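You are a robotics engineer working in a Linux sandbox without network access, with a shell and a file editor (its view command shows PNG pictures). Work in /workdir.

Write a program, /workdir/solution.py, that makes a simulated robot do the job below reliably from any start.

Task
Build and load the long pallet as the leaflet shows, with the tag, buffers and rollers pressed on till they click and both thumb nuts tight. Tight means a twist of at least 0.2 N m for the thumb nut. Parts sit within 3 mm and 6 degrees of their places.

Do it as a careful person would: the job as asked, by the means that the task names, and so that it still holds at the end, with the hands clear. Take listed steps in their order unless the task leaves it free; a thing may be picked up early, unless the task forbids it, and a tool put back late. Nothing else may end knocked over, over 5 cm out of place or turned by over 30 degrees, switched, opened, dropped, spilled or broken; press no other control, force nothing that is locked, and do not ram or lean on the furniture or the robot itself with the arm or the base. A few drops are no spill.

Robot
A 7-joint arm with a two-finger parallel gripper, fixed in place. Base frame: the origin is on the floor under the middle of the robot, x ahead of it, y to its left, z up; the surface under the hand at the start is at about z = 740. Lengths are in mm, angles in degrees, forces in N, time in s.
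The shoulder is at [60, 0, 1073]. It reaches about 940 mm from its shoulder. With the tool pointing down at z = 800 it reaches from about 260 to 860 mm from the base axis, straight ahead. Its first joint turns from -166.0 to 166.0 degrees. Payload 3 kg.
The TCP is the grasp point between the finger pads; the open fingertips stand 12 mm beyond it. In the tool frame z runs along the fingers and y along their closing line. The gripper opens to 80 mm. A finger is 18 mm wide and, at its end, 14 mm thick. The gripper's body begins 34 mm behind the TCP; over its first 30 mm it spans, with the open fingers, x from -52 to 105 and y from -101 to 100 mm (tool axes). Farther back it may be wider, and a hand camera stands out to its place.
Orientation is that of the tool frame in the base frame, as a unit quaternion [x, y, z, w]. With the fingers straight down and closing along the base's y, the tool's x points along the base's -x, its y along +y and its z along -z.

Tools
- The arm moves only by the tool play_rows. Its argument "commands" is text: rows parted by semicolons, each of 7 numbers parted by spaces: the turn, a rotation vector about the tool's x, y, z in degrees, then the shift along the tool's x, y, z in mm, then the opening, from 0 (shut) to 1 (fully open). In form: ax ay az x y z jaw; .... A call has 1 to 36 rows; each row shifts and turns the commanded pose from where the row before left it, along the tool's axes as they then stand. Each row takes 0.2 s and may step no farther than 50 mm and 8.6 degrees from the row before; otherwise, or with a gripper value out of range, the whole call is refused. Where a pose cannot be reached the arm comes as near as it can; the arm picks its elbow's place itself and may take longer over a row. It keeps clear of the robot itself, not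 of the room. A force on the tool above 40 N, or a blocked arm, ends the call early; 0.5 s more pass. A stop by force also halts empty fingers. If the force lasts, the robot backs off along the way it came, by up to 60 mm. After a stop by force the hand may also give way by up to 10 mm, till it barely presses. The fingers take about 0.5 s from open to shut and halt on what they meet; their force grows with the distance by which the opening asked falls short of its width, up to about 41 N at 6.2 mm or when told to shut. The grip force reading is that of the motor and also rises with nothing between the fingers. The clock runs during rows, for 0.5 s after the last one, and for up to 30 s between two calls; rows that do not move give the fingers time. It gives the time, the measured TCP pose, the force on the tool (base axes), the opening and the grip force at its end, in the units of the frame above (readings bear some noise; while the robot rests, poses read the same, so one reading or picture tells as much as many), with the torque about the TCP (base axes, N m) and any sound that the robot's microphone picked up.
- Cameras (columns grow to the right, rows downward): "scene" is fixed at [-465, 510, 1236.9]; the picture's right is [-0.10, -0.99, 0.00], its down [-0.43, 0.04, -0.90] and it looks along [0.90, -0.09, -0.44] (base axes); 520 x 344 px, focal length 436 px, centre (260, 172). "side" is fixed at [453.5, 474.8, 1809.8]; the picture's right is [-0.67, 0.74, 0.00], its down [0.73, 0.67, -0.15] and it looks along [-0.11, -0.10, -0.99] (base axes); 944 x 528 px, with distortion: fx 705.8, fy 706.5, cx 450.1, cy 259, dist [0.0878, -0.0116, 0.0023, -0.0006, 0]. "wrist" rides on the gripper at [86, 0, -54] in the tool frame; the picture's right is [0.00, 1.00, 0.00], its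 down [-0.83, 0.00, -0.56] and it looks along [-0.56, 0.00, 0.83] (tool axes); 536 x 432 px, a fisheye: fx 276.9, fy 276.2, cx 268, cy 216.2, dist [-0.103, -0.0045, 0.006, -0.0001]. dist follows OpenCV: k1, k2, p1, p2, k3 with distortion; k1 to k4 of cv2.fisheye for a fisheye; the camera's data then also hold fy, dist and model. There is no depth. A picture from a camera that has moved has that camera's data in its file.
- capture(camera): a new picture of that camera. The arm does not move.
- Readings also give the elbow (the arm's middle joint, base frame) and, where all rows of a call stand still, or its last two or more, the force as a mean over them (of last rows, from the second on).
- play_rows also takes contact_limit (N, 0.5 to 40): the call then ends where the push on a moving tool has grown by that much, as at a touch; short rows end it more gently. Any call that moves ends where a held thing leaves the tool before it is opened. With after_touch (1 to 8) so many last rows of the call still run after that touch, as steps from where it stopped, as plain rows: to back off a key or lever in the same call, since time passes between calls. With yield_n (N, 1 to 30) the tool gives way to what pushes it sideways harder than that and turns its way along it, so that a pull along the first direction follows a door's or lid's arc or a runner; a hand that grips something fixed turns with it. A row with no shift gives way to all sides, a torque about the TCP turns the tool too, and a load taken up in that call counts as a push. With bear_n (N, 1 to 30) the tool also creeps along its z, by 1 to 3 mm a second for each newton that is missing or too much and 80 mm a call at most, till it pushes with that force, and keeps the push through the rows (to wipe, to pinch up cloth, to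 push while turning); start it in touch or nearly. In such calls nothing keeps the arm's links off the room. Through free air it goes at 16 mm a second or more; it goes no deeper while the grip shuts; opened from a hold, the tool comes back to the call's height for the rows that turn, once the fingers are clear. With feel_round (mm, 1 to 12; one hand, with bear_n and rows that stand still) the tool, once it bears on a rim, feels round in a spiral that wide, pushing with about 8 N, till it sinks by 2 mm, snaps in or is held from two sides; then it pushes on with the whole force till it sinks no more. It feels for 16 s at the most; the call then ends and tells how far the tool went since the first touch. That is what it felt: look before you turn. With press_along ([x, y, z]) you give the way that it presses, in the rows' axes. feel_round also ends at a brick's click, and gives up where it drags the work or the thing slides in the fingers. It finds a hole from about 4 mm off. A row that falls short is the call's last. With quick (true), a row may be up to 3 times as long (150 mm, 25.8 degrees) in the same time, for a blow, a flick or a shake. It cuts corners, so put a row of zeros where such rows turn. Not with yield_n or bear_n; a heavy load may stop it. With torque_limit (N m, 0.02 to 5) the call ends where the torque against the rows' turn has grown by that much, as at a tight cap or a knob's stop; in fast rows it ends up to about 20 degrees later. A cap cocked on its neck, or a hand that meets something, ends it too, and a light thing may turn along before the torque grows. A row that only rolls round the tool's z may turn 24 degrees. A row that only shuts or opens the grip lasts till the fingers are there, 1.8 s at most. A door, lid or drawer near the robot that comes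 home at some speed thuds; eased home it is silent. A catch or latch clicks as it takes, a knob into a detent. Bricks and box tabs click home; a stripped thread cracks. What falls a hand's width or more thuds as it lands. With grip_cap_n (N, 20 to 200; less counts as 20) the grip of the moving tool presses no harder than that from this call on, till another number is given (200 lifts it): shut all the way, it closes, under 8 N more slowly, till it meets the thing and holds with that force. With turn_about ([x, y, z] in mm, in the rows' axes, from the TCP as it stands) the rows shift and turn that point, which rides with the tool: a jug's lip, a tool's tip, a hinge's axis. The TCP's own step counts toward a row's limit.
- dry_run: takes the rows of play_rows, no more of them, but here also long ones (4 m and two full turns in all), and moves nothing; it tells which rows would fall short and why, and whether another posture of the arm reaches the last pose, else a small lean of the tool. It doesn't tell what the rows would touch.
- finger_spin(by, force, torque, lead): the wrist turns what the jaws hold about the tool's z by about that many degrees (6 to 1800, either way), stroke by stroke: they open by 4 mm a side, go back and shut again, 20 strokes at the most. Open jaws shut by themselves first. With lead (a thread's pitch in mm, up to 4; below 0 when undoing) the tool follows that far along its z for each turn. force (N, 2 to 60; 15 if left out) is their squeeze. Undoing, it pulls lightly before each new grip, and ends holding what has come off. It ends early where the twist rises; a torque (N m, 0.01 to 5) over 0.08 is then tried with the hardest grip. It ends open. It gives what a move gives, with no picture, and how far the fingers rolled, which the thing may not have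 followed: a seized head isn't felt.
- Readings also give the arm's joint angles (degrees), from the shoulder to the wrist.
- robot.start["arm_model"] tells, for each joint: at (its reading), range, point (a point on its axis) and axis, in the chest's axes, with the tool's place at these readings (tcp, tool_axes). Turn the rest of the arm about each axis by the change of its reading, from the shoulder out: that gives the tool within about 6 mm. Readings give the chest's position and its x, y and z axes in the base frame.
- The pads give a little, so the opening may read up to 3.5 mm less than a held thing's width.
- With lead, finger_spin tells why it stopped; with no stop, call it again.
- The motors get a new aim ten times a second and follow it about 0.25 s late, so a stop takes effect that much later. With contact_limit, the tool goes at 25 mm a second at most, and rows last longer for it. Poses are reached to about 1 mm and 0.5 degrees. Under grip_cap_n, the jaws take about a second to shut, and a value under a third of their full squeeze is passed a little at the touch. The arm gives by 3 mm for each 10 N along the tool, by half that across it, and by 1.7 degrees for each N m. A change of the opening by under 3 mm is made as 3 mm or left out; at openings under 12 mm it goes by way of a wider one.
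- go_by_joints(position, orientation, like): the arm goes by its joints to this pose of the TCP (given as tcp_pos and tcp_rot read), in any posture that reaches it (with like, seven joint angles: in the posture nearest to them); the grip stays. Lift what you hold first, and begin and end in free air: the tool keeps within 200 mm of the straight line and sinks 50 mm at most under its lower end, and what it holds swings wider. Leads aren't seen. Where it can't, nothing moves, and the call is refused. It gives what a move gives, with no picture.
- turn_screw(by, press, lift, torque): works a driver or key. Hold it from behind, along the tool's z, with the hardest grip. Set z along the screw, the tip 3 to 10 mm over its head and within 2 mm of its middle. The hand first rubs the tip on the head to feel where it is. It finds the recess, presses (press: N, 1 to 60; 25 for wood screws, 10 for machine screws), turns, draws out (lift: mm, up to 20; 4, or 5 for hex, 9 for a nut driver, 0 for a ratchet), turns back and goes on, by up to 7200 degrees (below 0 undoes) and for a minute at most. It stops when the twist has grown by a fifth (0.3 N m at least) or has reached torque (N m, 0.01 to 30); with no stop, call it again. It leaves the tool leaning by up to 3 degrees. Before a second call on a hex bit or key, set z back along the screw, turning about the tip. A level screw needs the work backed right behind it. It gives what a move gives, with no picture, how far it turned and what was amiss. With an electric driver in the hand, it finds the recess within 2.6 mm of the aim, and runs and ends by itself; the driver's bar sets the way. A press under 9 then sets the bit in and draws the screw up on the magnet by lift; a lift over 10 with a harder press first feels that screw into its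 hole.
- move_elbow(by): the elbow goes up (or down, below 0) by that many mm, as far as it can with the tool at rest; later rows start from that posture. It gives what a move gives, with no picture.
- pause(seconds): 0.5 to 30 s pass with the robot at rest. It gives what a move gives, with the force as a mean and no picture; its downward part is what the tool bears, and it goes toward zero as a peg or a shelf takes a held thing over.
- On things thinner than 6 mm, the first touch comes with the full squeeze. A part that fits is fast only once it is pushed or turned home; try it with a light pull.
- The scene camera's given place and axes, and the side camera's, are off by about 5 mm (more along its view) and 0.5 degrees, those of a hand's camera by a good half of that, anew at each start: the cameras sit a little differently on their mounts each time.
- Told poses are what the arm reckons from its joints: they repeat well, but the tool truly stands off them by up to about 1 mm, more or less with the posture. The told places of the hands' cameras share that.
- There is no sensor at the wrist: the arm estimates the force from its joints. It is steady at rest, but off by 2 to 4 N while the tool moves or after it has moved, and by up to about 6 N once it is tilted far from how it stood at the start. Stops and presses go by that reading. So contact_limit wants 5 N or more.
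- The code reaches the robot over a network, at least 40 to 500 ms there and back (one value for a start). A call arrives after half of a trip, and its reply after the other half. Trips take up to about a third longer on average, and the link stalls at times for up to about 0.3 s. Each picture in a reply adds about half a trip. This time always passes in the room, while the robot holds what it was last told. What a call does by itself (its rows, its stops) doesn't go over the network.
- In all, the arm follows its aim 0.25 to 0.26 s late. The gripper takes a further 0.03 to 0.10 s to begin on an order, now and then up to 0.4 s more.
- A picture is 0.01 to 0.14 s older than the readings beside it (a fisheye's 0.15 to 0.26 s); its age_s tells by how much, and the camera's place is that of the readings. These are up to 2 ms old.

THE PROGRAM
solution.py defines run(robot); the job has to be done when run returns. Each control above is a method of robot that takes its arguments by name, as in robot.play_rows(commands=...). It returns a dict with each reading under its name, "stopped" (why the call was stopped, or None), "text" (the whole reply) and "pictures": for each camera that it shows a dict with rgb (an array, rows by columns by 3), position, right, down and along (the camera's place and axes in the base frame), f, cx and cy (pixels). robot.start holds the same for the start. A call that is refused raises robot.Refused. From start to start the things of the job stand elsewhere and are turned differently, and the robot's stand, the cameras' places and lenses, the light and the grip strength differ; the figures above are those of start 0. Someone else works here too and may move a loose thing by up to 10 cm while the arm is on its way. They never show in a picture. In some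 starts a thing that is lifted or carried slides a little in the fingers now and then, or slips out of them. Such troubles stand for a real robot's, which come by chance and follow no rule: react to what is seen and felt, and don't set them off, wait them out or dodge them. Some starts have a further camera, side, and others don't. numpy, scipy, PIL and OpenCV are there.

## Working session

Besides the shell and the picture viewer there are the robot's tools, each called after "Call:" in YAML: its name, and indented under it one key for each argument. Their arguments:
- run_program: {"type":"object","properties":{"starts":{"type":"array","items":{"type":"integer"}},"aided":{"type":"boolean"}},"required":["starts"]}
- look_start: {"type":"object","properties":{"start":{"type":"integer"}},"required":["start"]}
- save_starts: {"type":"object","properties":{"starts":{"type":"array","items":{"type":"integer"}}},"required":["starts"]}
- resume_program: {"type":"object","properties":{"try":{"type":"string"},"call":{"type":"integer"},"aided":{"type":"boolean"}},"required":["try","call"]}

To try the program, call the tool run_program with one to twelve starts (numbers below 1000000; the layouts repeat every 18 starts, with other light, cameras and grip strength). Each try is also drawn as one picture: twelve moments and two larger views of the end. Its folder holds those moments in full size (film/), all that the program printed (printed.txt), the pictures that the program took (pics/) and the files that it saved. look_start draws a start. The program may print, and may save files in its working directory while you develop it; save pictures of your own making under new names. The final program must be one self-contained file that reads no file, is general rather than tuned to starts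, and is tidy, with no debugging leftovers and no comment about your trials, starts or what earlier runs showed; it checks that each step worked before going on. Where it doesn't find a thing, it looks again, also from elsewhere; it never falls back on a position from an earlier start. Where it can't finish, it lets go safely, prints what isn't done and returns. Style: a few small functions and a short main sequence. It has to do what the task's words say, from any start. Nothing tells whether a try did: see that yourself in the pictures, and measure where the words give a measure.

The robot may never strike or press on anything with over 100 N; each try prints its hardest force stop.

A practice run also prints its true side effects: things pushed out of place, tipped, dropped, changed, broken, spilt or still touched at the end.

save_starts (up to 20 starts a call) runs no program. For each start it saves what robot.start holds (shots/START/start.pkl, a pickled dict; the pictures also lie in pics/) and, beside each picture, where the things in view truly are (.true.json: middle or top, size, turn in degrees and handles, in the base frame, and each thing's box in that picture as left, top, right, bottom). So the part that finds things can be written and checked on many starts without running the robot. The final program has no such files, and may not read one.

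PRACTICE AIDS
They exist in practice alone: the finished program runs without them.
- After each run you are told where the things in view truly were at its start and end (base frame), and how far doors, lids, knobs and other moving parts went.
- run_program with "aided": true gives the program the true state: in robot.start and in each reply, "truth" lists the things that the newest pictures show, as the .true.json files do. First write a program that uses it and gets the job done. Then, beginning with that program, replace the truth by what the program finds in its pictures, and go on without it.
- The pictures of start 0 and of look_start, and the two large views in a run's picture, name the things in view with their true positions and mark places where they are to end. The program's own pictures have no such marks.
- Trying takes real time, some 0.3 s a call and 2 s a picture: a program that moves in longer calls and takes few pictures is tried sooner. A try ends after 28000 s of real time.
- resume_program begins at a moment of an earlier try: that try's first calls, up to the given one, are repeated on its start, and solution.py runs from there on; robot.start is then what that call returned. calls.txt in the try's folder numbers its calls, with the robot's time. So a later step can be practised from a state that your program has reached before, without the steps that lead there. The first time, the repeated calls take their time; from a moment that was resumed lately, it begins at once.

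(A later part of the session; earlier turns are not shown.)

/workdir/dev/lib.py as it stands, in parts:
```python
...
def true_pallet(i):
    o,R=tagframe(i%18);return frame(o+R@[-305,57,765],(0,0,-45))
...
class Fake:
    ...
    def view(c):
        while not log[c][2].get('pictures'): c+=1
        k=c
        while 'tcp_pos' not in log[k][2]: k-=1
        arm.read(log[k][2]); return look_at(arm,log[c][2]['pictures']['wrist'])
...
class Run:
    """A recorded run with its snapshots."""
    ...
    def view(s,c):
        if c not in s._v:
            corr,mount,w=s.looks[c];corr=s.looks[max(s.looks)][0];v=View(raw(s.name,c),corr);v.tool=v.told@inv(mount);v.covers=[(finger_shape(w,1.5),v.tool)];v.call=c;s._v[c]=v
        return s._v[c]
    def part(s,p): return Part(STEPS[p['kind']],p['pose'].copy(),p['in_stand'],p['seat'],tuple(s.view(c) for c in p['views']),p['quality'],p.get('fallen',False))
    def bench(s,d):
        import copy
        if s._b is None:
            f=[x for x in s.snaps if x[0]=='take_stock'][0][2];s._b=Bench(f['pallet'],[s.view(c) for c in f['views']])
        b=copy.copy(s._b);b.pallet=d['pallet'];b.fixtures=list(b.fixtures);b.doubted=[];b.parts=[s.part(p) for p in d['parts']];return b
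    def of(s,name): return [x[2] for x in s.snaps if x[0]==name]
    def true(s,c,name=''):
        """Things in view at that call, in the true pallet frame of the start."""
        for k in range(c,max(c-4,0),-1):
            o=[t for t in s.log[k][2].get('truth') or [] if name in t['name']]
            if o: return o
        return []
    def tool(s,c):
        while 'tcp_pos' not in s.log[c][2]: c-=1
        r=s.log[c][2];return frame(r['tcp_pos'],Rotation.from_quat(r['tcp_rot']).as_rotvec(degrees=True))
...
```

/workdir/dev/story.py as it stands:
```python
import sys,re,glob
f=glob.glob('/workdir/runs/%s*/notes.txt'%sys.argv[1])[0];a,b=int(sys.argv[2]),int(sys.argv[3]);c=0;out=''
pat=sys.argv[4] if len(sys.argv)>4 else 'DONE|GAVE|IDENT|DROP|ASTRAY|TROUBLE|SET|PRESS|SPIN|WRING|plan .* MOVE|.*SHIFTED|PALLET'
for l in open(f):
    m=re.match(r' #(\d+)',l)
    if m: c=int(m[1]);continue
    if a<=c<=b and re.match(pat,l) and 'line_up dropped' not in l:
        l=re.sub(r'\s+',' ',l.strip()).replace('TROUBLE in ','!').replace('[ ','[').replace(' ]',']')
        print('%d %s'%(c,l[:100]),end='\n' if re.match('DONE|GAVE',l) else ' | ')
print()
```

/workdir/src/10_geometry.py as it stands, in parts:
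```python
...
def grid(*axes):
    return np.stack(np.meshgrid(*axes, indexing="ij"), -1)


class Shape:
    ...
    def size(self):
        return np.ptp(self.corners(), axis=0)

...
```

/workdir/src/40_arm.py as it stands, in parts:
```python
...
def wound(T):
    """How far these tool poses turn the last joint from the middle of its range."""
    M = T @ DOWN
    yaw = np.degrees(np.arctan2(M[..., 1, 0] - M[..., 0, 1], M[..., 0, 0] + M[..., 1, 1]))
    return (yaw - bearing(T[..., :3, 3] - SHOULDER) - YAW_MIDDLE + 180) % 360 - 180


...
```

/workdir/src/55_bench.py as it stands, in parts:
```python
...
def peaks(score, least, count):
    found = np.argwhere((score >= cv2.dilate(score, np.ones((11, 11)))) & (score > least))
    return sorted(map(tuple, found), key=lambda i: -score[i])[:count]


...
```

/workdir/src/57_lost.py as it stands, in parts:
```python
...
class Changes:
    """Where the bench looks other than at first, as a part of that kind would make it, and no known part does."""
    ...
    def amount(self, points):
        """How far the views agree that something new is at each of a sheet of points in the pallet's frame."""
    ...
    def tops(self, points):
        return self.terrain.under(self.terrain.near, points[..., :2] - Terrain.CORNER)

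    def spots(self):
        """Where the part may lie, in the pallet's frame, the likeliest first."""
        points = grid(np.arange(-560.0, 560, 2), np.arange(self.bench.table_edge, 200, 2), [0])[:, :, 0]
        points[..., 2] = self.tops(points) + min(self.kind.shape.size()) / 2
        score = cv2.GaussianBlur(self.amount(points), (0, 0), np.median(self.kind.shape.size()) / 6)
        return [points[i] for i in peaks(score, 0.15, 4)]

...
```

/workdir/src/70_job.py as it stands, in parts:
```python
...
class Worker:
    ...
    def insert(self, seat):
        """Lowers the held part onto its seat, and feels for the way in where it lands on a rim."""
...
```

```bash
cd /workdir; cat src/70_job.py src/80_main.py
```

```text
# ---------------------------------------------------------------- handling parts

SURVEY = [(x, -85, 170) for x in (370, 230, 60, -110, -280)] + [(x, 45, 170) for x in (-230, 20, 280)]
LOOK_FROM = 32.0  # the height over a part from which it is examined before it is gripped


def way_down(tool):
    """The direction nearest to straight down that keeps a part between the fingers."""
    way = tool[:3, 1] * tool[2, 1] - UP
    return way / norm(way)


class Worker:
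    """Moves parts about the bench with the arm."""

    def __init__(self, robot):
        self.arm = Arm(robot)
        self.bench = self.hold = None
        self.searches = 0

    def start(self):
        pallet, close = calibrate(self.arm, find_pallet(self.arm))
        views = []
        for pos in SURVEY:
            self.arm.move(over(pallet, pos))
            views.append(self.arm.look())
        self.bench = Bench(pallet, views, close)

    def look_from(self, pose):
        """A picture from that pose, or from as much higher as the hand needs room."""
        terrain, self.arm.opening = self.bench.terrain(), 80.0
        room = terrain.room(terrain.wide, [pose], np.vstack([HAND, finger_skin(80)]))[0]
        self.travel(nearest_in_reach(shifted(pose, max(8 - room, 0) * UP), 5))
        return self.arm.look()

    def look_close(self, point, side=0):
        """A close picture of a point, with the hand turned by that much from the middle of its range."""
        yaw = bearing(point - SHOULDER) + YAW_MIDDLE + side
        return self.look_from(nearest_in_reach(hand_pose(point + at(spin(yaw), (15, 0, 55)), yaw)))

    def track_down(self, changes):
        """Looks closely at the places that have changed, and notes the part if it shows at one of them."""
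        found = []
        for spot in changes.spots():
            close = [self.look_close(at(self.bench.pallet, spot), side) for side in (110, 0, -110)]
            found.append(changes.identify(spot, close))
            if changes.trust(found[-1]) > 0.55:
                break
        self.bench.parts += [part for part in sorted(found, key=changes.trust)[-1:] if changes.trust(part) > 0.35]

    def search(self):
        """Looks for what has changed since the start and, if parts are still lacking then, looks from other places."""
        bench = self.bench
        views = [self.look_from(view.tool) for view in bench.first_views]
        bench.relocate(views[len(SURVEY):])
        bench.review(views[:len(SURVEY)])
        for kind in filter(bench.lacks, STEPS):
            self.track_down(Changes(bench, views, kind))
        if any(map(bench.lacks, STEPS)):
            self.searches += 1
            shift, yaw = ((0, 0), (-70, 20), (70, -20))[self.searches % 3]
            bench.take_stock([self.look_from(over(bench.pallet, (x + shift, y, z), yaw)) for x, y, z in SURVEY])

    def travel(self, target):
        """Goes up, across and down to the target, clear of all that stands on the bench."""
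        arm, terrain = self.arm, self.bench.terrain()
        points = [HAND, finger_skin(round(self.hold.width if self.hold else arm.opening))]
        if self.hold:
            points.append(at(self.hold.held, self.hold.part.kind.shape.edges[:, :3]))
        path = np.array([arm.aim, *between(arm.aim, target, 8)])
        heights = np.maximum(terrain.wide, 0) if len(path) > 4 else terrain.wide
        height = (path[:, 2, 3] + 12 - terrain.room(heights, path, np.vstack(points))).max()
        corners = [shifted(T, (height - T[2, 3]) * UP) for T in (arm.aim, target) if height > T[2, 3]]
        arm.move(*corners, target, step=30 if self.hold else 45)

    def rise(self):
        self.arm.move(shifted(self.arm.pose, -35 * way_down(self.arm.pose)), step=12)

    def choose(self, parts, seat):
        """A hold on one of the parts, or None, and whether it serves for the seat or only for moving the part."""
        for goal_seat in (seat, None):
            options = [option for part in parts for option in plans(self.bench, part, goal_seat, self.arm.aim)]
            for _, hold, goal in sorted(options, key=first)[:8]:
                if self.arm.reaches(hold.tool(), goal):
                    return hold, goal_seat is not None
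        return None, False

    def confirm(self, part, view):
        """Puts the part as the close view shows it in the place of what was known of it."""
        self.bench.parts.remove(part)
        found = self.bench.examine(part, view)
        if found is None:
            self.bench.doubted.append(part)
            raise Trouble("it was not where it had been seen")
        self.bench.parts.append(found)
        return found

    def drag(self, part):
        """Draws a part aside under the fingertips, or tips it over, to where it can be gripped."""
        cost, tool, shift = min(drags(self.bench, part, self.arm.aim), key=lambda way: way[0] + 10 * random.random())
        part.fallen = True
        if cost < np.inf:
            self.arm.opening = 0.0
            self.travel(shifted(tool, 10 * UP))
            if self.arm.push(-16 * UP, 6, step=1.5):
                self.arm.draw(shift, 6)

    def approach(self, kind, seat):
        """Brings the open hand over a part of that kind and looks at it closely. Returns as `choose` does."""
        arm, parts = self.arm, [p for p in self.bench.parts if p.kind is kind and p.seat is None]
        if not parts:
            raise Trouble("it was not found")
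        parts = [p for p in parts if p.fallen] or parts
        hold, serves = self.choose(parts, seat)
        for _ in range(3):
            if hold:
                arm.opening = hold.opening
                self.travel(shifted(hold.tool(), -LOOK_FROM * way_down(hold.tool())))
                part = self.confirm(hold.part, arm.look())
            else:
                part = self.confirm(parts[0], self.look_close(parts[0].middle()))
            hold, serves = self.choose([part], seat)
            if not hold:
                self.drag(part)
                raise Trouble("there was no room to grip it")
            if norm((hold.tool() - arm.aim)[:2, 3]) < 25 and norm(turn_of(inv(arm.aim) @ hold.tool())) < 25:
                break
        arm.opening = hold.opening
        self.travel(shifted(hold.tool(), -22 * way_down(hold.tool())))
        return hold, serves

    def reach_down(self, tool):
        """Lowers the open hand to that pose."""
        self.arm.centre(tool, way_down(tool))
        self.arm.push(tool[:3, 3] - self.arm.pose[:3, 3], 8, step=5)
        if norm((self.arm.pose - tool)[:3, 3]) > 3:
            raise Trouble("the fingers met something on their way down")

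    def grips(self, hold):
        """Whether the fingers stand as that hold would have them."""
        return -1.5 < hold.sense * (hold.width - self.arm.width) < 4.5

    def pick(self, hold):
        arm, part = self.arm, hold.part
        self.reach_down(hold.tool())
        if hold.grazes:
            arm.push(-6 * UP, 6, step=1)
            arm.move(shifted(arm.aim, UP))
        arm.grip(0 if hold.sense > 0 else hold.width + 11)
        if not self.grips(hold):
            arm.grip(hold.opening)
            raise Trouble("the fingers did not close on it")
        self.bench.parts.remove(part)
        if part.in_stand:
            self.bench.stands.append((part.kind.stand, part.pose))
        off = at(inv(arm.pose), hold.tool()[:3, 3]) * (1, 0, 1)
        self.hold = replace(hold, held=shifted(hold.held, off), part=Part(part.kind, part.pose, quality=part.quality))

    def let_go(self, seat=None):
        """Opens the fingers a little and lifts the hand clear. Returns the part as it was left."""
        arm, hold, self.hold = self.arm, self.hold, None
        part = replace(hold.part, pose=self.bench.pallet @ frame(seat) if seat else arm.pose @ hold.held, seat=seat)
        self.bench.parts.append(part)
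        arm.aim = arm.pose
        arm.grip(arm.width + hold.sense * (1 + RELEASE))
        self.rise()
        return part

    def set_down(self):
        """Puts the held part on a free spot of the board."""
        self.travel(shifted(self.arm.aim, 25 * UP))
        goal = spare_goal(self.bench, self.hold, self.bench.free_seat(self.hold.part.kind), self.arm.aim)
        if goal is not None:
            self.travel(shifted(goal, 12 * UP))
        self.arm.push(-(22 if goal is not None else 120) * UP, 6)
        self.let_go()

    def recover(self):
        """Gets the hand free and empty after a step went wrong."""
        with suppress(Trouble):
            self.rise()
            if self.hold and self.grips(self.hold):
                self.set_down()
        if self.hold and self.grips(self.hold):
            self.arm.push(-150 * UP, 6)
            self.let_go()
        self.hold = None

    def leave(self):
        """Lets go of anything held, and takes the hand up and away from the work."""
        for _ in range(3):
            with suppress(Trouble, self.arm.robot.Refused):
                self.recover()
                return self.arm.move(shifted(self.arm.aim, 80 * UP))

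    def sight(self):
        """Looks whether the held part has shifted in the fingers. Returns the pallet's pose as seen from here."""
        hold, bench, view = self.hold, self.bench, self.arm.look()
        shape, expected = hold.part.kind.shape, view.tool @ hold.held
        covers, long = bench.things(), hold.part.kind.is_long()
        near = fit([view], shape, expected, (0.7, 0.3, 0.7, 0.3, 1.5, 0.3), (3, 2, 1.5), covers, view.tool)
        far = fit([view], shape, expected, (4, 0.5, 4, 3 if long else 0.5, 10, 0.5), (12, 9, 7, 5, 3, 2, 1.5), covers,
                  view.tool, hops=25 * long)
        pose, quality = far if far[1] > 1.2 * near[1] else near
        if quality < 0.25 or not self.grips(hold):
            raise Trouble("the part was not seen in the fingers")
        if shape.apart(pose, expected) > 2:
            hold.held = inv(view.tool) @ pose
        covers = [(shape, pose), *covers[1:]]
        return fit([view], PALLET, bench.pallet, (1, 1, 0.5, 0.01, 0.01, 0.3), (3, 2, 1.5), covers)[0]

    def line_up(self, seat):
        """Holds the part just over the mouth of its seat. Returns the tool's pose for the seat."""
        arm, depth = self.arm, self.hold.part.kind.mouth - seat[2]
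        for _ in range(3):
            _, goal = min(goals(self.hold, seat, arm.aim, self.bench.terrain()), key=first, default=(0, None))
            if goal is None:
                raise Trouble("it can't be fitted as it is held")
            self.travel(shifted(goal, (depth + 12) * UP))
            held = self.hold.held
            goal = self.sight() @ inv(self.bench.pallet) @ goal
            if self.hold.held is held:
                arm.move(shifted(goal, (depth + 3.5) * UP), step=10)
                arm.centre(goal, UP)
                return goal
        raise Trouble("it keeps shifting in the fingers")

    def insert(self, seat):
        """Lowers the held part onto its seat, and feels for the way in where it lands on a rim."""
        arm, kind, clicks = self.arm, self.hold.part.kind, self.arm.clicks

        def short(by):
            return arm.pose[2, 3] - bottom > by and arm.clicks == clicks

        for width in (2, 3, 4):
            bottom = self.line_up(seat)[2, 3]
            for force in (6, 7):
                if short(kind.allowance()):
                    arm.push((bottom - 5 - arm.pose[2, 3]) * UP, force, step=1.5)
            if short(kind.allowance()):
                arm.feel(width, kind.force)
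            if kind.clicks and arm.clicks == clicks and not short(3):
                arm.push(-14 * UP, kind.force, step=1.5)
            if not short(2.5):
                return
        raise Trouble("it did not go onto its seat")

    def press(self, kind, seat, force):
        """Presses a part down on its seat with the fingertips."""
        arm, terrain, depth = self.arm, self.bench.terrain(), kind.mouth - seat[2]
        top = self.bench.pallet @ frame(seat) @ frame((0, 0, kind.shape.size()[2] + FINGERTIP))
        poses = np.array([top @ hand_pose((0, 0, 0), yaw, lean) for yaw in range(0, 360, 30) for lean in (-12, 0, 12)])
        arm.opening = 11.0
        costs = pose_costs(shifted(poses, 6 * UP), arm.opening, terrain, terrain)
        costs += np.abs(wound(poses) - wound(arm.aim)) / 60
        self.travel(shifted(poses[costs.argmin()], (depth + 6) * UP))
        arm.centre(poses[costs.argmin()], UP)
        arm.push(-(depth + 24) * UP, force, step=1.5)
        self.rise()

    def inspect(self, part):
        """Looks at a part on the pallet from two sides. Returns as `Bench.astray` does."""
        front = at(inv(self.bench.pallet), part.middle()) * (1, 1, 0) + (0, -10, 70)
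        return self.bench.astray(part, [self.arm.look(), self.look_from(over(self.bench.pallet, front))])

    def reach_nut(self, stud, height):
        """Puts the open fingers round the head of the nut whose foot is at that height."""
        pos = at(self.bench.pallet, (*stud, height + NUT.tip + FINGERTIP))
        tool = hand_pose(pos, bearing(pos - SHOULDER) + YAW_MIDDLE)
        self.arm.opening = NUT.shape.size()[0] + 10
        self.travel(shifted(tool, 20 * UP))
        self.reach_down(tool)

    def wring(self):
        """Turns the nut on with the hardest grip. Tells whether it bore the full twist."""
        arm = self.arm
        arm.grip(0)
        bore = abs(arm.width - NUT.shape.size()[0]) < 4 and "torque" in (arm.roll(96, 4, torque_limit=NUT_PROOF) or "")
        if bore:
            arm.roll(20, 5)
        arm.grip(NUT.shape.size()[0] + 10)
        return bore


# ---------------------------------------------------------------- the job

def fit_part(worker, kind, seat):
    """One try at bringing a part of that kind to the seat. Returns the part if it sits there now."""
    arm = worker.arm
    hold, serves = worker.approach(kind, seat)
    worker.pick(hold)
    if not serves:
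        worker.set_down()
        return None
    clicks = arm.clicks
    worker.insert(seat)
    part = worker.let_go(seat)
    for force in (28, 34, None):
        if arm.clicks > clicks:
            return part
        astray = worker.inspect(part)
        if not astray and not kind.clicks:
            return part
        if astray or not force:
            break
        worker.press(kind, seat, force)
    # A part that sits well and yet doesn't click is upside down.
    part.pose, part.seat, part.fallen = (astray or part.turned_over()).pose, None, True
    return None


def tighten(worker, nut):
    """Runs the nut some turns down its stud. Tells whether it has been proved tight."""
    stud, height = nut.seat[:2], at(inv(worker.bench.pallet), nut.pose[:3, 3])[2]
    worker.reach_nut(stud, max(height, NEST_FLOOR + 2))
    rolled, resisted = worker.arm.screw(1440)
    if worker.arm.width < NUT.shape.size()[0]:
        worker.bench.parts.remove(nut)
        raise Trouble("it was not on its stud")
    height -= rolled / 360 * THREAD_PITCH
    tight = (resisted or height <= NEST_FLOOR) and worker.wring()
    worker.rise()
    nut.pose = worker.bench.pallet @ frame((*stud, NEST_FLOOR if tight else max(height, NEST_FLOOR)))
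    if tight and worker.inspect(nut):
        nut.pose, tight = worker.bench.pallet @ frame((*stud, max(height, NEST_FLOOR))), False
        worker.reach_nut(stud, max(height, NEST_FLOOR + 2))
        worker.arm.screw(-360)
    return tight


def fill_seat(worker, kind, seat):
    """Tries till a part of that kind sits on the seat as it should, and takes stock after each trouble."""
    why, lost = "it would not sit properly", False
    for _ in range(20):
        try:
            if lost:
                worker.recover()
                worker.search()
            part, lost = worker.bench.seated(seat) or fit_part(worker, kind, seat), False
            if part and (kind is not NUT or tighten(worker, part)):
                return
        except (Trouble, worker.arm.robot.Refused) as trouble:
            why, lost = trouble, True
    raise Trouble(why)


def knocked_off(worker):
    """Looks once more at the parts that nothing holds down. Returns the steps that have to be done again."""
    parts = [p for p in worker.bench.parts if p.kind in (FLAG, BLUE, ORANGE) and worker.inspect(p)]
    for part in parts:
        worker.bench.parts.remove(part)
    return [(part.kind, part.seat) for part in parts]


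def run(robot):
    worker = Worker(robot)
    to_do = [(kind, seat) for kind in STEPS for seat in kind.seats]
    try:
        worker.start()
        for _ in range(3):
            while to_do:
                fill_seat(worker, *to_do[0])
                to_do.pop(0)
            to_do = knocked_off(worker)
            if not to_do:
                break
    except Exception as why:
        print(f"Stopped: {why}.")
    worker.leave()
    print(f"Not done: {', '.join(kind.name for kind, _ in to_do)}." if to_do else "The pallet is built and loaded.")
```

```bash
cd /workdir; cat dev/lib.py dev/st.sh dev/trace.py dev/drop.py dev/rec.py dev/snap.py; cat dev/pic.py
```

```text
import glob,pickle,json,sys,time,os
exec(compile(''.join(open(f).read() for f in sorted(glob.glob('/workdir/src/*.py'))),'sol','exec'))
from cam import tagframe
np.set_printoptions(suppress=True,linewidth=200,precision=2)
def true_pallet(i):
    o,R=tagframe(i%18);return frame(o+R@[-305,57,765],(0,0,-45))
def truth(i):
    T={}
    for c in ['side','wrist','scene']:
        for t in json.load(open(f'/workdir/shots/{i%18}/pics/000_{c}.true.json'))['things']: T[(t['name'],tuple(t['centre']))]=t
    return [t for t in T.values() if 'board' not in t['name']]
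def overlay(v,items,k=3,gain=1.3):
    im=cv2.resize(cv2.convertScaleAbs(v.rgb[:,:,::-1],alpha=gain),None,fx=k,fy=k,interpolation=cv2.INTER_CUBIC)
    for sh,P in items:
        T=inv(v.eye)@P;e=sh.seen_edges(inv(T)[:3,3]);q=at(T,e[:,:3]);q=q[v.shows(q)]
        for p in v.pixels(q): cv2.circle(im,tuple(int(round(x)) for x in ((p+.5)*k-.5)*8),5,(0,255,0),-1,cv2.LINE_AA,3)
    return im
def look_at(arm,p):
    r=arm.robot; arm.robot=type('R',(),{'capture':lambda s,**k:{'pictures':{'wrist':p}}})()
    v=arm.look(); arm.robot=r; return v
class Fake:
    def __init__(s,log): s.start=log[0][2]; s.log=log; s.i=0
    def __getattr__(s,n):
        def f(**k): s.i+=1; return s.log[s.i][2]
        return f
def replay(run):
    log=pickle.load(open(glob.glob('/workdir/runs/%s*/log.pkl'%run)[0],'rb'))
    arm=Arm(Fake(log));pallet=calibrate(arm,find_pallet(arm))[0]
    def view(c):
        while not log[c][2].get('pictures'): c+=1
        k=c
        while 'tcp_pos' not in log[k][2]: k-=1
        arm.read(log[k][2]); return look_at(arm,log[c][2]['pictures']['wrist'])
    return pallet,view,arm
def pickles(f):
    out=[]
    with open(f,'rb') as h:
        while True:
            try: out.append(pickle.load(h))
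            except Exception: return out
_PICS={}
def raw(run,c):
    if run not in _PICS:
        d=glob.glob('/workdir/runs/%s*'%run)[0]
        caps=[int(l.split()[0]) for l in open(d+'/calls.txt') if l.strip().endswith('capture')]
        fs=sorted(glob.glob(d+'/pics/*_wrist.png'),key=lambda f:int(os.path.basename(f).split('_')[0]))
        _PICS[run]=dict(zip([0]+caps,fs))
    f=_PICS[run][c];p=json.load(open(f[:-3]+'json'));p['rgb']=cv2.imread(f)[:,:,::-1];return p
class Run:
    """A recorded run with its snapshots."""
    def __init__(s,name):
        d=glob.glob('/workdir/runs/%s*'%name)[0];s.name=os.path.basename(d)
        if os.path.exists(d+'/log.pk'): s.log=pickles(d+'/log.pk');S=pickles(d+'/snaps.pk')
        else: s.log=pickle.load(open(d+('/slim.pkl' if os.path.exists(d+'/slim.pkl') else '/log.pkl'),'rb'));S=pickle.load(open(d+'/snaps.pkl','rb'))
        s.start=int(s.name.split('start')[1])
        s.looks={x[1]:x[2:] for x in S if x[0]=='look'};s.snaps=[x for x in S if x[0]!='look'];s._b=None;s._v={}
    def view(s,c):
        if c not in s._v:
            corr,mount,w=s.looks[c];corr=s.looks[max(s.looks)][0];v=View(raw(s.name,c),corr);v.tool=v.told@inv(mount);v.covers=[(finger_shape(w,1.5),v.tool)];v.call=c;s._v[c]=v
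        return s._v[c]
    def part(s,p): return Part(STEPS[p['kind']],p['pose'].copy(),p['in_stand'],p['seat'],tuple(s.view(c) for c in p['views']),p['quality'],p.get('fallen',False))
    def bench(s,d):
        import copy
        if s._b is None:
            f=[x for x in s.snaps if x[0]=='take_stock'][0][2];s._b=Bench(f['pallet'],[s.view(c) for c in f['views']])
        b=copy.copy(s._b);b.pallet=d['pallet'];b.fixtures=list(b.fixtures);b.doubted=[];b.parts=[s.part(p) for p in d['parts']];return b
    def of(s,name): return [x[2] for x in s.snaps if x[0]==name]
    def true(s,c,name=''):
        """Things in view at that call, in the true pallet frame of the start."""
        for k in range(c,max(c-4,0),-1):
            o=[t for t in s.log[k][2].get('truth') or [] if name in t['name']]
            if o: return o
        return []
    def tool(s,c):
        while 'tcp_pos' not in s.log[c][2]: c-=1
        r=s.log[c][2];return frame(r['tcp_pos'],Rotation.from_quat(r['tcp_rot']).as_rotvec(degrees=True))
def crop(v,items,centre,size=320,k=3,text='',gain=1.2):
    im=overlay(v,items,k,gain);c=(v.pixels(at(inv(v.eye),centre))*k).astype(int).clip(0,[im.shape[1],im.shape[0]]);h=size//2
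    im=cv2.copyMakeBorder(im,h,h,h,h,0)[c[1]:c[1]+size,c[0]:c[0]+size].copy();cv2.putText(im,text,(4,16),0,.5,(0,0,255),2);return im
def sheet(tiles,n=5,f='/workdir/tmp/a.png'):
    tiles=list(tiles);n=min(n,len(tiles))
    while len(tiles)%n: tiles.append(tiles[0]*0)
    cv2.imwrite(f,np.vstack([np.hstack(tiles[i:i+n]) for i in range(0,len(tiles),n)]))
#!/bin/bash
cd /workdir; python3 dev/story.py $1 $2 $3 "${4:-DONE|GAVE|IDENT|DROP|ASTRAY|TROUBLE|PALLET|NOWAY|DRAG|SET}" | sed 's/!line_up//g; s/\.[0-9]\?\([] ]\)/\1/g; s/cost [0-9]* //g; s/wound -\?[0-9]* //g; s/approach there was no room to grip it/noroom/g; s/ at \[/ [/g; s/thumb //g; s/nest //g' | tr '\n' ' ' | sed 's/[0-9]* DONE /\n+/g' | tr '\n' ' '; echo

def _trace(cls,name,fmt):
    f=getattr(cls,name)
    def g(self,*a,**k):
        pre=getattr(getattr(self,'hold',None),'held',None)
        try: r=f(self,*a,**k)
        except Trouble as e:
            if not getattr(e,'noted',0): note('TROUBLE in',name,e);e.noted=1
            raise
        s=fmt(self,r,pre,*a,**k)
        if s: note(s)
        return r
    setattr(cls,name,g)
_G={}
def _loc(b,p): return at(inv(b.pallet),p.middle()).round(1)
def _ch(s,r,pre,parts,seat):
    h=r[0]
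    if h is None: return 'NOWAY %s at %s'%(parts[0].kind.name,_loc(s.bench,parts[0]))
    return 'plan %s %s cost %.1f lean %d wound %d open %d at %s tilt %d'%(h.part.kind.name,seat if r[1] else 'MOVE',h.cost,lean_of(h.tool()),wound(h.tool()),h.opening,_loc(s.bench,h.part),h.part.tilt())
_trace(Worker,'choose',_ch)
_trace(Bench,'examine',lambda s,r,pre,p,v:'examined None' if r is None else 'examined %s tilt %d'%(r.middle()-p.middle(),r.tilt()))
_trace(Bench,'take_stock',lambda s,r,pre,v:'STOCK '+' '.join('%s(%d,%d)%.2f%s'%(p.kind.name[:3],*_loc(s,p)[:2],p.quality,'/%d'%p.tilt() if p.tilt()>5 else '') for p in s.parts if p.seat is None)+' LACKS '*any(map(s.lacks,STEPS)))
_trace(Bench,'astray',lambda s,r,pre,p,v:'sits %s'%p.kind.name if r is None else 'ASTRAY %s %s tilt %d'%(p.kind.name,r.middle()-p.middle(),r.tilt()))
def _si(s,r,pre):
    h=s.hold;m=h.part.kind.shape.middle()
    return 'sight pallet %s'%at(inv(s.bench.pallet),r[:3,3])+('' if h.held is pre else ' SHIFTED %s %s'%(at(h.held,m)-at(pre,m),turn_of(h.held@inv(pre))))
_trace(Worker,'sight',_si)
def _lu(s,r,pre,seat): _G['goal']=r;_G['name']=s.hold.part.kind.name;return 'lined %s lean %d'%(_off(s.arm),lean_of(r))
def _off(arm):
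    g=_G['goal'];d=(arm.pose-g)[:3,3];x=g[:3,0]*(1,1,0);x/=norm(x);return np.array([d@x,d@g[:3,1],d[2]]).round(1)
_trace(Worker,'line_up',_lu)
_trace(Arm,'push',lambda s,r,pre,by,force,step=0:'I %s push%d %s'%(_G['name'],force,_off(s)) if 'goal' in _G else '')
_trace(Arm,'feel',lambda s,r,pre,w,force:'I %s FEEL%d %s'%(_G['name'],w,_off(s)))
_trace(Worker,'insert',lambda s,r,pre,seat:_G.pop('goal') is None and '')
_trace(Worker,'recover',lambda s,r,pre:'recovered')
_trace(Worker,'set_down',lambda s,r,pre:'SET DOWN at %s'%_loc(s.bench,s.bench.parts[-1]))
_trace(Worker,'press',lambda s,r,pre,k,seat,f:'PRESS %s %d clicks %d'%(k.name,f,s.arm.clicks))
_trace(Arm,'screw',lambda s,r,pre,by:'SPIN %s'%(r,))
_trace(Worker,'wring',lambda s,r,pre:'WRING %s'%r)
_trace(Changes,'spots',lambda s,r,pre:'spots %s %s'%(s.kind.name,np.round(r).tolist()))
_trace(Changes,'identify',lambda s,r,pre,spot,close:'IDENT %s at %s tilt %d trust %.2f'%(r.kind.name,_loc(s.bench,r),r.tilt(),s.trust(r)))
_trace(Arm,'draw',lambda s,r,pre,by,force:'DRAG by %s'%by.round())
def _rl(s,r,pre,v):
    p=_G.setdefault('pallet0',s.pallet)
    return '' if p is s.pallet else 'PALLET at %s %s'%((inv(p)@s.pallet)[:3,3],turn_of(inv(p)@s.pallet))
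_trace(Bench,'relocate',_rl)
_tstock=Bench.take_stock
def _ts(s,v): _G.setdefault('pallet0',s.pallet);return _tstock(s,v)
Bench.take_stock=_ts
_fs=fill_seat
def fill_seat(worker,kind,seat):
    try: _fs(worker,kind,seat);note('DONE',kind.name)
    except Exception as e: note('GAVE UP',kind.name,e);note(traceback.format_exc());raise
for _n in ('approach','pick','search','inspect','start','let_go','reach_nut'): _trace(Worker,_n,lambda *a,**k:_G.pop('goal',0) is None and '')

_DROPPED=set();_RNG={}
_line_up=Worker.line_up
def _dline_up(self,seat):
    kind=self.hold.part.kind;key=(kind.name,seat)
    rng=_RNG.setdefault('r',np.random.default_rng(int(abs(self.bench.pallet[:3,3].sum())*1e4)))
    if key not in _DROPPED:
        _DROPPED.add(key)
        if rng.random()<{'tag':.4,'flag':.4,'roller':.15,'blue strip':.45,'orange strip':.45}.get(kind.name,.27): self.arm.dropping=kind.name
    return _line_up(self,seat)
Worker.line_up=_dline_up
_play=Arm.play
def _dplay(self,poses,**o):
    name=getattr(self,'dropping',None)
    if name and not o and len(poses)>3:
        self.dropping=None;rng=_RNG['r'];poses=poses[:36];n=len(poses)
        k=int(n-1-rng.integers(1,4) if rng.random()<.5 else rng.integers(n//4,n-1))
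        rows=self.rows(poses[:k+3]).split('; ');self.opening=min(80,self.width+12)
        rows=rows[:k]+[r.rsplit(' ',1)[0]+' %.3f'%(self.opening/80) for r in rows[k:]]
        self.read(self.robot.play_rows(commands='; '.join(rows)));self.aim=self.pose
        note('DROP',name,k,'of',n);raise Trouble('dropped')
    return _play(self,poses,**o)
Arm.play=_dplay


# ======== development only
import pickle, traceback
LIMIT=3000
PLAIN=('stopped','text','t','tcp_pos','tcp_rot','force','wrist_torque','gripper_width','grip_force','joint angles','elbow',"joints allow a turn about the tool's z of",'chest position','chest axes','truth','pictures','mean force','stops so far')
class Recorder:
    def __init__(self, robot):
        self._r=robot; self.start=robot.start; self.Refused=robot.Refused; self.log=[];self.keep('start',{},robot.start)
    def keep(self,name,kw,r):
        self.log.append(name);self.t=r.get('t',getattr(self,'t',0))
        with open('log.pk','ab') as f: pickle.dump((name,kw,{k:v for k,v in r.items() if k!='pictures'}),f)
    def __getattr__(self, name):
        f=getattr(self._r,name)
        def call(**kw):
            try: r=f(**kw)
            except Exception as e:
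                self.keep(name,kw,{'refused':str(e)}); raise
            self.keep(name,kw,r)
            if self.t>LIMIT: raise SystemExit('robot time is up')
            if name not in ('capture',):
                extra={k.replace('the tool went since the first touch','went'):v for k,v in r.items() if k not in PLAIN and not k.startswith('stopped')}
                opts=' '.join('%s=%s'%(k,np.round(v,2)) for k,v in kw.items() if k!='commands')
                stop=(r['stopped'] or '').replace('stopped in ','').replace('the force on the tool ','').split(';')[0].split(' (')[0][:70]
                note(' #%d'%(len(self.log)-1),name[:4],len(kw.get('commands','').split(';')),opts,'t',r.get('t'),r.get('tcp_pos'),'F',r.get('force'),'w',r.get('gripper_width'),stop,extra or '')
            else: note(' #%d'%(len(self.log)-1),'capture')
            return r
        return call
def note(*a):
    with open('notes.txt','a') as f: print(*a,file=f)
def recorded(main):
    def run(robot):
        np.set_printoptions(suppress=True,linewidth=200,precision=2)
        rec=Recorder(robot)
        try: main(rec)
        finally:
            import resource;note('MEMORY',resource.getrusage(0).ru_maxrss>>10,'cpu',int(resource.getrusage(0).ru_utime))
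    return run

class _Snaps(list):
    def append(s,x):
        s[:]=[x]
        with open('snaps.pk','ab') as f: pickle.dump(x,f)
SNAPS=_Snaps()
def _p(p): return dict(kind=STEPS.index(p.kind),pose=p.pose.copy(),in_stand=p.in_stand,seat=p.seat,views=[v.call for v in p.views],quality=p.quality,fallen=p.fallen)
_look=Arm.look
def _dlook(self):
    v=_look(self); r=self.robot; v.call=(len(r.log)-1) if 'i' not in vars(r) else r.i
    SNAPS.append(('look',v.call,self.correction,self.mount,self.width)); return v
Arm.look=_dlook
def _wrap(cls,name,info):
    f=getattr(cls,name)
    def g(self,*a,**k):
        b=self if cls is Bench else self.bench
        if not hasattr(b,'white'): return f(self,*a,**k)
        d=dict(pallet=b.pallet.copy(),parts=[_p(p) for p in b.parts],white=b.white,after=SNAPS[-1][1],**info(self,*a))
        SNAPS.append((name,SNAPS[-1][1],d)); return f(self,*a,**k)
    setattr(cls,name,g)
_wrap(Bench,'examine',lambda s,part,view:dict(part=_p(part),view=view.call))
_wrap(Bench,'take_stock',lambda s,views:dict(views=[v.call for v in views]))
_wrap(Bench,'astray',lambda s,part,views:dict(part=_p(part),index=s.parts.index(part),views=[v.call for v in views]))
_wrap(Bench,'review',lambda s,views:dict(views=[v.call for v in views]))
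_ci=lambda s:dict(kind=STEPS.index(s.kind),views=[v.call for v in s.views],first=[v.call for v in s.bench.first_views],first_parts=[_p(p) for p in s.bench.first_parts])
_wrap(Changes,'spots',_ci)
_wrap(Changes,'identify',lambda s,spot,close:dict(spot=spot,close=[v.call for v in close],**_ci(s)))
_wrap(Worker,'choose',lambda s,parts,seat:dict(idx=[s.bench.parts.index(p) for p in parts],seat=seat,now=s.arm.aim.copy(),fixtures=[f[1] for f in s.bench.fixtures[3:]]))
_wrap(Worker,'sight',lambda s,*a:dict(part=_p(s.hold.part),held=s.hold.held.copy()))
_wrap(Worker,'insert',lambda s,seat,*a:dict(part=_p(s.hold.part),held=s.hold.held.copy(),seat=seat))
def snapped(main): return main
import sys,glob,json; sys.path.insert(0,'/workdir/dev')
from lib import *
def tile(run,c,pos,size=300,k=4,gain=1.3):
    v=View(raw(run,c));v.rgb=raw(run,c)['rgb'].astype(np.float32);s=int(run.split('start')[1]);return crop(v,[],at(true_pallet(s),pos),size,k,'%s %d'%(run[-2:],c),gain)
if __name__=='__main__':
    T=[]
    for a in sys.argv[1:]:
        run,cs,pos=a.split(':');T+=[tile(run,int(c),eval(pos)) for c in cs.split(',')]
    sheet(T,4)
```

```bash
cd /workdir; dev/st.sh 020_start94 340 400 | cut -c1-220 | head -60; sed -n 372,388p runs/020_start94/calls.txt | cut -c1-250
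```

```text
365 IDENT flag [131 -93 1] tilt 0 trust 0.50 | 371 IDENT flag [-104 -11 14] tilt 13 trust 0.28 | 377 IDENT flag [-111 49 -2] tilt 169 trust 0.31 | 383 IDENT flag [267 -150 -12] tilt 87 trust 0.02 |  
372 606.5 s play_rows
373 606.5 s capture
374 610.2 s play_rows
375 610.3 s capture
376 613.9 s play_rows
377 614.0 s capture
378 632.0 s play_rows
379 632.1 s capture
380 635.8 s play_rows
381 635.8 s capture
382 639.5 s play_rows
383 639.5 s capture
384 648.8 s dry_run
385 654.6 s play_rows
386 654.7 s capture
387 655.1 s dry_run
388 656.1 s play_rows
```

```bash
cd /workdir; cat > tmp/r1.py <<'E'
import sys; sys.path.insert(0,'/workdir/dev')
from lib import *
R=Run('020_start94');P=true_pallet(94)
for c in range(370,390):
    n,kw,r=R.log[c]
    t=[(at(inv(P),x['centre']).round(1)) for x in r.get('truth') or [] if 'nut' in x['name']]
    print(c,n,at(inv(P),R.tool(c)[:3,3]).round(0),'wound %.0f'%wound(R.tool(c)),r.get('force'),r.get('stopped'),r.get('heard'),t)
print(R.log[382][1]['commands'][:1500])
d=[x for x in R.snaps if x[0]=='identify' and x[1]==383][0][2]
print(d['spot'])
for p in d['parts']: print(STEPS[p['kind']].name,at(inv(d['pallet']),p['pose'][:3,3]).round(0),p['seat'])
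E
python3 tmp/r1.py
```

```text
370 play_rows [-94.  -8.  59.] wound -109 [-1.1, 0.2, 1.9] None None [array([346.7,  55.4,  -9. ]), array([ 326.2, -182.9,  -12. ])]
371 capture [-94.  -8.  59.] wound -109 None None None [array([346.7,  55.4,  -9. ]), array([ 326.2, -182.9,  -12. ])]
372 play_rows [-99.  23.  59.] wound 109 [-0.1, -0.2, 1.6] None None [array([346.7,  55.4,  -9. ]), array([ 326.2, -182.9,  -12. ])]
373 capture [-99.  23.  59.] wound 109 None None None [array([346.7,  55.4,  -9. ]), array([ 326.2, -182.9,  -12. ])]
374 play_rows [-112.   44.   59.] wound -1 [-0.5, -0.9, 1.7] None None [array([346.7,  55.4,  -9. ]), array([ 326.2, -182.9,  -12. ])]
375 capture [-112.   44.   59.] wound -1 None None None [array([346.7,  55.4,  -9. ]), array([ 326.2, -182.9,  -12. ])]
376 play_rows [-88.  49.  60.] wound -109 [0.2, -0.1, 1.6] None None [array([346.7,  55.4,  -9. ]), array([ 326.2, -182.9,  -12. ])]
377 capture [-88.  49.  60.] wound -109 None None None [array([346.7,  55.4,  -9. ]), array([ 326.2, -182.9,  -12. ])]
378 play_rows [ 256. -170.   42.] wound 109 [-0.4, -0.4, 2.2] None None [array([346.7,  55.4,  -9. ]), array([ 326.2, -182.9,  -12. ])]
379 capture [ 256. -170.   42.] wound 109 None None None [array([346.7,  55.4,  -9. ]), array([ 326.2, -182.9,  -12. ])]
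380 play_rows [ 257. -145.   42.] wound -2 [-1.5, -0.5, 2.1] None None [array([346.7,  55.4,  -9. ]), array([ 326.2, -182.9,  -12. ])]
381 capture [ 257. -145.   42.] wound -2 None None None [array([346.7,  55.4,  -9. ]), array([ 326.2, -182.9,  -12. ])]
382 play_rows [ 280. -153.   42.] wound -109 [-0.8, -0.9, 2.1] None None [array([346.7,  55.4,  -9. ]), array([ 284.5, -233.1,  -13. ])]
383 capture [ 280. -153.   42.] wound -109 None None None [array([346.7,  55.4,  -9. ]), array([ 285.9, -238.7,  -15. ])]
384 dry_run [ 280. -153.   42.] wound -109 None None None [array([346.7,  55.4,  -9. ]), array([-1626.8,  -823.5,  -752. ])]
385 play_rows [131. -94.  46.] wound 39 [-1.8, -0.8, 2.2] None None [array([346.7,  55.4,  -9. ]), array([-1628.2,  -823.5,  -752. ])]
386 capture [131. -94.  46.] wound 39 None None None [array([346.7,  55.4,  -9. ]), array([-1628.2,  -823.5,  -752. ])]
387 dry_run [131. -94.  46.] wound 39 None None None [array([346.7,  55.4,  -9. ]), array([-1628.2,  -823.5,  -752. ])]
388 play_rows [130. -94.  36.] wound 39 [-1.2, -0.5, 1.3] None None [array([346.7,  55.4,  -9. ]), array([-1628.2,  -823.5,  -752. ])]
389 play_rows [132. -93.  36.] wound 39 [-1.2, 0.1, 1.2] None None [array([346.7,  55.4,  -9. ]), array([-1628.2,  -823.5,  -752. ])]
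0.0000 -0.0000 7.8571 1.4379 -1.0068 0.0000 1.0000; 0.0000 0.0000 7.8571 1.2867 -1.1939 0.0000 1.0000; 0.0000 0.0000 7.8571 1.1115 -1.3586 0.0000 1.0000; 0.0000 0.0000 7.8571 0.9153 -1.4978 0.0000 1.0000; 0.0000 0.0000 7.8571 0.7019 -1.6089 0.0000 1.0000; 0.0000 0.0000 7.8571 0.4754 -1.6897 0.0000 1.0000; 0.0000 0.0000 7.8571 0.2400 -1.7388 0.0000 1.0000; 0.0000 0.0000 7.8571 0.0000 -1.7553 0.0000 1.0000; 0.0000 0.0000 7.8571 -0.2400 -1.7388 0.0000 1.0000; 0.0000 0.0000 7.8571 -0.4754 -1.6897 0.0000 1.0000; 0.0000 0.0000 7.8571 -0.7019 -1.6089 0.0000 1.0000; 0.0000 0.0000 7.8571 -0.9153 -1.4978 0.0000 1.0000; 0.0000 0.0000 7.8571 -1.1115 -1.3586 0.0000 1.0000; 0.0000 0.0000 7.8571 -1.2867 -1.1939 0.0000 1.0000; 0.0000 -0.0000 0.0000 0.0000 0.0000 0.0000 1.0000
[ 266.  -156.   -14.7]
tag [-94.   0.  -8.] (-94, 0, -8)
buffer [-122.    0.    0.] (-122, 0, 0)
buffer [122.   0.   0.] (122, 0, 0)
roller [-114.   50.    2.] (-114, 50, 2)
roller [114.  50.   2.] (114, 50, 2)
roller [-114.  -50.    2.] (-114, -50, 2)
roller [114. -50.   2.] (114, -50, 2)
thumb nut [347.  55. -17.] None
orange strip [-250.  -75.  -17.] None
blue strip [-149. -172.  -18.] None
dowel [185. -57. -17.] None
nest block [-250.   -7.  -17.] None
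nest block [-250.   65.  -17.] None
dowel [240. -57. -17.] None
thumb nut [ 326. -176.  -12.] None
```

```bash
cd /workdir; dev/st.sh 020_start95 0 2000 | cut -c1-2500; cat tmp/q2.py
```

```text
 +tag 68 DROP buffer 7 of 17 | 103 IDENT buffer [52 -90 -8] tilt 1 trust 0.75 | 118 SET DOWN [-0 -119 -8] |  +buffer 146 DROP buffer 10 of 12 | 181 IDENT buffer [122 -0 10] tilt 1 trust 0.68 |  +buffer  +roller  +roller  +roller  +roller  +flag  +dowel 336 DROP dowel 13 of 15 | 371 IDENT dowel [-110 -18 -1] tilt 86 trust 0.45 | 377 IDENT dowel [216 -113 16] tilt 44 trust 0.03 | 383 IDENT dowel [261 -135 -8] tilt 89 trust 0.04 | 389 IDENT dowel [-96 36 24] tilt 37 trust 0.29 | 389 NOWAY dowel [-110 -18 -1] | 391 NOWAY dowel [-110 -18 -1] | 391 !noroom | 426 IDENT dowel [-111 2 4] tilt 67 trust 0.21 | 432 IDENT dowel [224 -132 20] tilt 37 trust 0.04 | 438 IDENT dowel [259 -142 -17] tilt 89 trust 0.06 | 446 IDENT dowel [-109 26 -1] tilt 87 trust 0.42 | 446 NOWAY dowel [-109 26 -1] | 448 NOWAY dowel [-109 24 -1] | 448 !noroom | 485 IDENT dowel [-109 7 -0] tilt 89 trust 0.53 | 491 IDENT dowel [216 -112 17] tilt 37 trust 0.04 | 497 IDENT dowel [258 -142 -15] tilt 89 trust 0.04 | 505 IDENT dowel [-96 40 10] tilt 37 trust 0.26 | 505 NOWAY dowel [-109 7 -0] | 507 NOWAY dowel [-109 5 -0] | 507 !noroom | 542 IDENT dowel [-109 7 -0] tilt 89 trust 0.50 | 548 IDENT dowel [209 -134 12] tilt 40 trust 0.03 | 554 IDENT dowel [261 -133 -7] tilt 89 trust 0.04 | 560 IDENT dowel [-92 32 24] tilt 32 trust 0.21 | 560 NOWAY dowel [-109 7 -0] | 562 NOWAY dowel [-108 7 -0] | 562 !noroom | 600 IDENT dowel [-110 -20 -1] tilt 85 trust 0.45 | 606 IDENT dowel [214 -122 15] tilt 22 trust 0.02 | 612 IDENT dowel [-99 54 -2] tilt 84 trust 0.35 | 618 IDENT dowel [261 -135 -8] tilt 89 trust 0.04 | 618 NOWAY dowel [-110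 -20 -1] | 620 NOWAY dowel [-109 -21 -1] | 620 !noroom | 657 IDENT dowel [-112 -7 -4] tilt 75 trust 0.48 | 663 IDENT dowel [261 -144 -8] tilt 89 trust 0.05 | 669 IDENT dowel [-98 49 -2] tilt 64 trust 0.31 | 675 IDENT dowel [231 -133 10] tilt 42 trust 0.05 | 675 NOWAY dowel [-112 -7 -4] | 679 !approach it was not where it had been seen | 717 IDENT dowel [-109 -21 -1] tilt 84 trust 0.44 | 723 IDENT dowel [258 -141 -15] tilt 89 trust 0.05 | 731 IDENT dowel [-108 27 -5] tilt 70 trust 0.45 | 737 IDENT dowel [211 -129 10] tilt 24 trust 0.02 | 737 NOWAY dowel [-108 27 -5] | 739 NOWAY dowel [-108 28 -5] | 739 !noroom | 768 PALLET [1.05 0.46 0] [-0 -0 -0.21] | 774 IDENT dowel [-110 -5 0] tilt 84 trust 0.18 | 780 IDENT dowel [259 -141 -17] tilt 89 trust 0.05 | 786 IDENT dowel [-117 24 -2] tilt 76 trust 0.32 | 792 IDENT dowel [216 -109 12] tilt 37 trust 0.04 | 817 !pick the fingers did not 
import sys; sys.path.insert(0,'/workdir/dev')
from lib import *
for run in sys.argv[1:]:
  r=Run(run);seen=set()
  for d in r.of('identify')[:int(os.environ.get('N',40))]:
    kind=STEPS[d['kind']];key=(kind.name,*np.round(d['spot']/12))
    if key in seen: continue
    seen.add(key);b=r.bench(d);b.first_views=[r.view(c) for c in d['first']];b.first_parts=[r.part(p) for p in d['first_parts']]
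    t=time.time();C=Changes(b,[r.view(c) for c in d['views']],kind);close=[r.view(c) for c in d['close']];p=C.identify(d['spot'],close)
    T=r.true(d['close'][-1],kind.name.split()[-1]);e,tt=min([(norm(p.middle()-t['centre']),t['tilt']) for t in T],default=(999,0))
    print(d['close'][0],kind.name,'err %.0f tilt %d/%d q %.2f trust %.2f col %s pat %.2f %.2f  %.0fs'%(e,p.tilt(),tt,p.quality,C.trust(p),np.round([b.colouring(p,v)[0] for v in close],2),sum(map(p.patterned,close)),sum(map(p.turned_over().patterned,close)),time.time()-t),flush=True)
```

```bash
cd /workdir; cat > tmp/r2.py <<'E'
import sys; sys.path.insert(0,'/workdir/dev')
from lib import *
r=Run(sys.argv[1]);k=int(sys.argv[2])
d=r.of('spots')[k];kind=STEPS[d['kind']];b=r.bench(d);b.first_views=[r.view(c) for c in d['first']];b.first_parts=[r.part(p) for p in d['first_parts']]
views=[r.view(c) for c in d['views']]
C=Changes(b,views,kind);print(kind.name,d['views'],np.round(C.spots()))
print([(at(inv(b.pallet),t['centre']).round(),t['tilt']) for t in r.true(d['views'][-1],kind.name.split()[-1])])
points = grid(np.arange(-560.0, 560, 2), np.arange(b.table_edge, 200, 2), [0])[:, :, 0]
points[..., 2] = C.tops(points) + min(kind.shape.size()) / 2
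a=C.amount(points);s=cv2.GaussianBlur(a,(0,0),np.median(kind.shape.size())/6)
print([(points[i].round().tolist(),round(float(s[i]),2)) for i in peaks(s,0.1,12)])
im=cv2.resize((a.T[::-1]*255).clip(0,255).astype(np.uint8),None,fx=2,fy=2)
tiles=[cv2.resize(np.dstack([m[...,0],m[...,0],255-m[...,1]])//2+cv2.cvtColor(v.rgb.astype(np.uint8),cv2.COLOR_RGB2BGR)//2,(373,300)) for m,v in list(zip(C.maps,views))[8:]]
top=np.vstack([np.hstack(tiles[:3]),np.hstack(tiles[3:])])
im=cv2.cvtColor(im,cv2.COLOR_GRAY2BGR)[:,:top.shape[1]]
cv2.imwrite('tmp/a.png',np.vstack([im,top]))
E
python3 tmp/r2.py 020_start95 2
```

```text
dowel [339, 341, 343, 345, 347, 349, 351, 353, 355, 357, 359, 361, 363, 365] [[-104.  -14.    4.]
 [ 210. -122.  -13.]
 [ 262. -130.  -13.]
 [-100.   36.    4.]]
[(array([-62., -29.,   7.]), 0), (array([-61.,  29.,   7.]), 0)]
[([-104.0, -14.0, 4.0], 0.72), ([210.0, -122.0, -13.0], 0.71), ([262.0, -130.0, -13.0], 0.67), ([-100.0, 36.0, 4.0], 0.66), ([178.0, -166.0, -13.0], 0.61), ([68.0, -160.0, -13.0], 0.57), ([-96.0, -52.0, 4.0], 0.55), ([-108.0, 12.0, 4.0], 0.54), ([-64.0, -28.0, 4.0], 0.51), ([324.0, -70.0, -13.0], 0.48), ([138.0, 6.0, -13.0], 0.48), ([104.0, 0.0, 4.0], 0.46)]
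```

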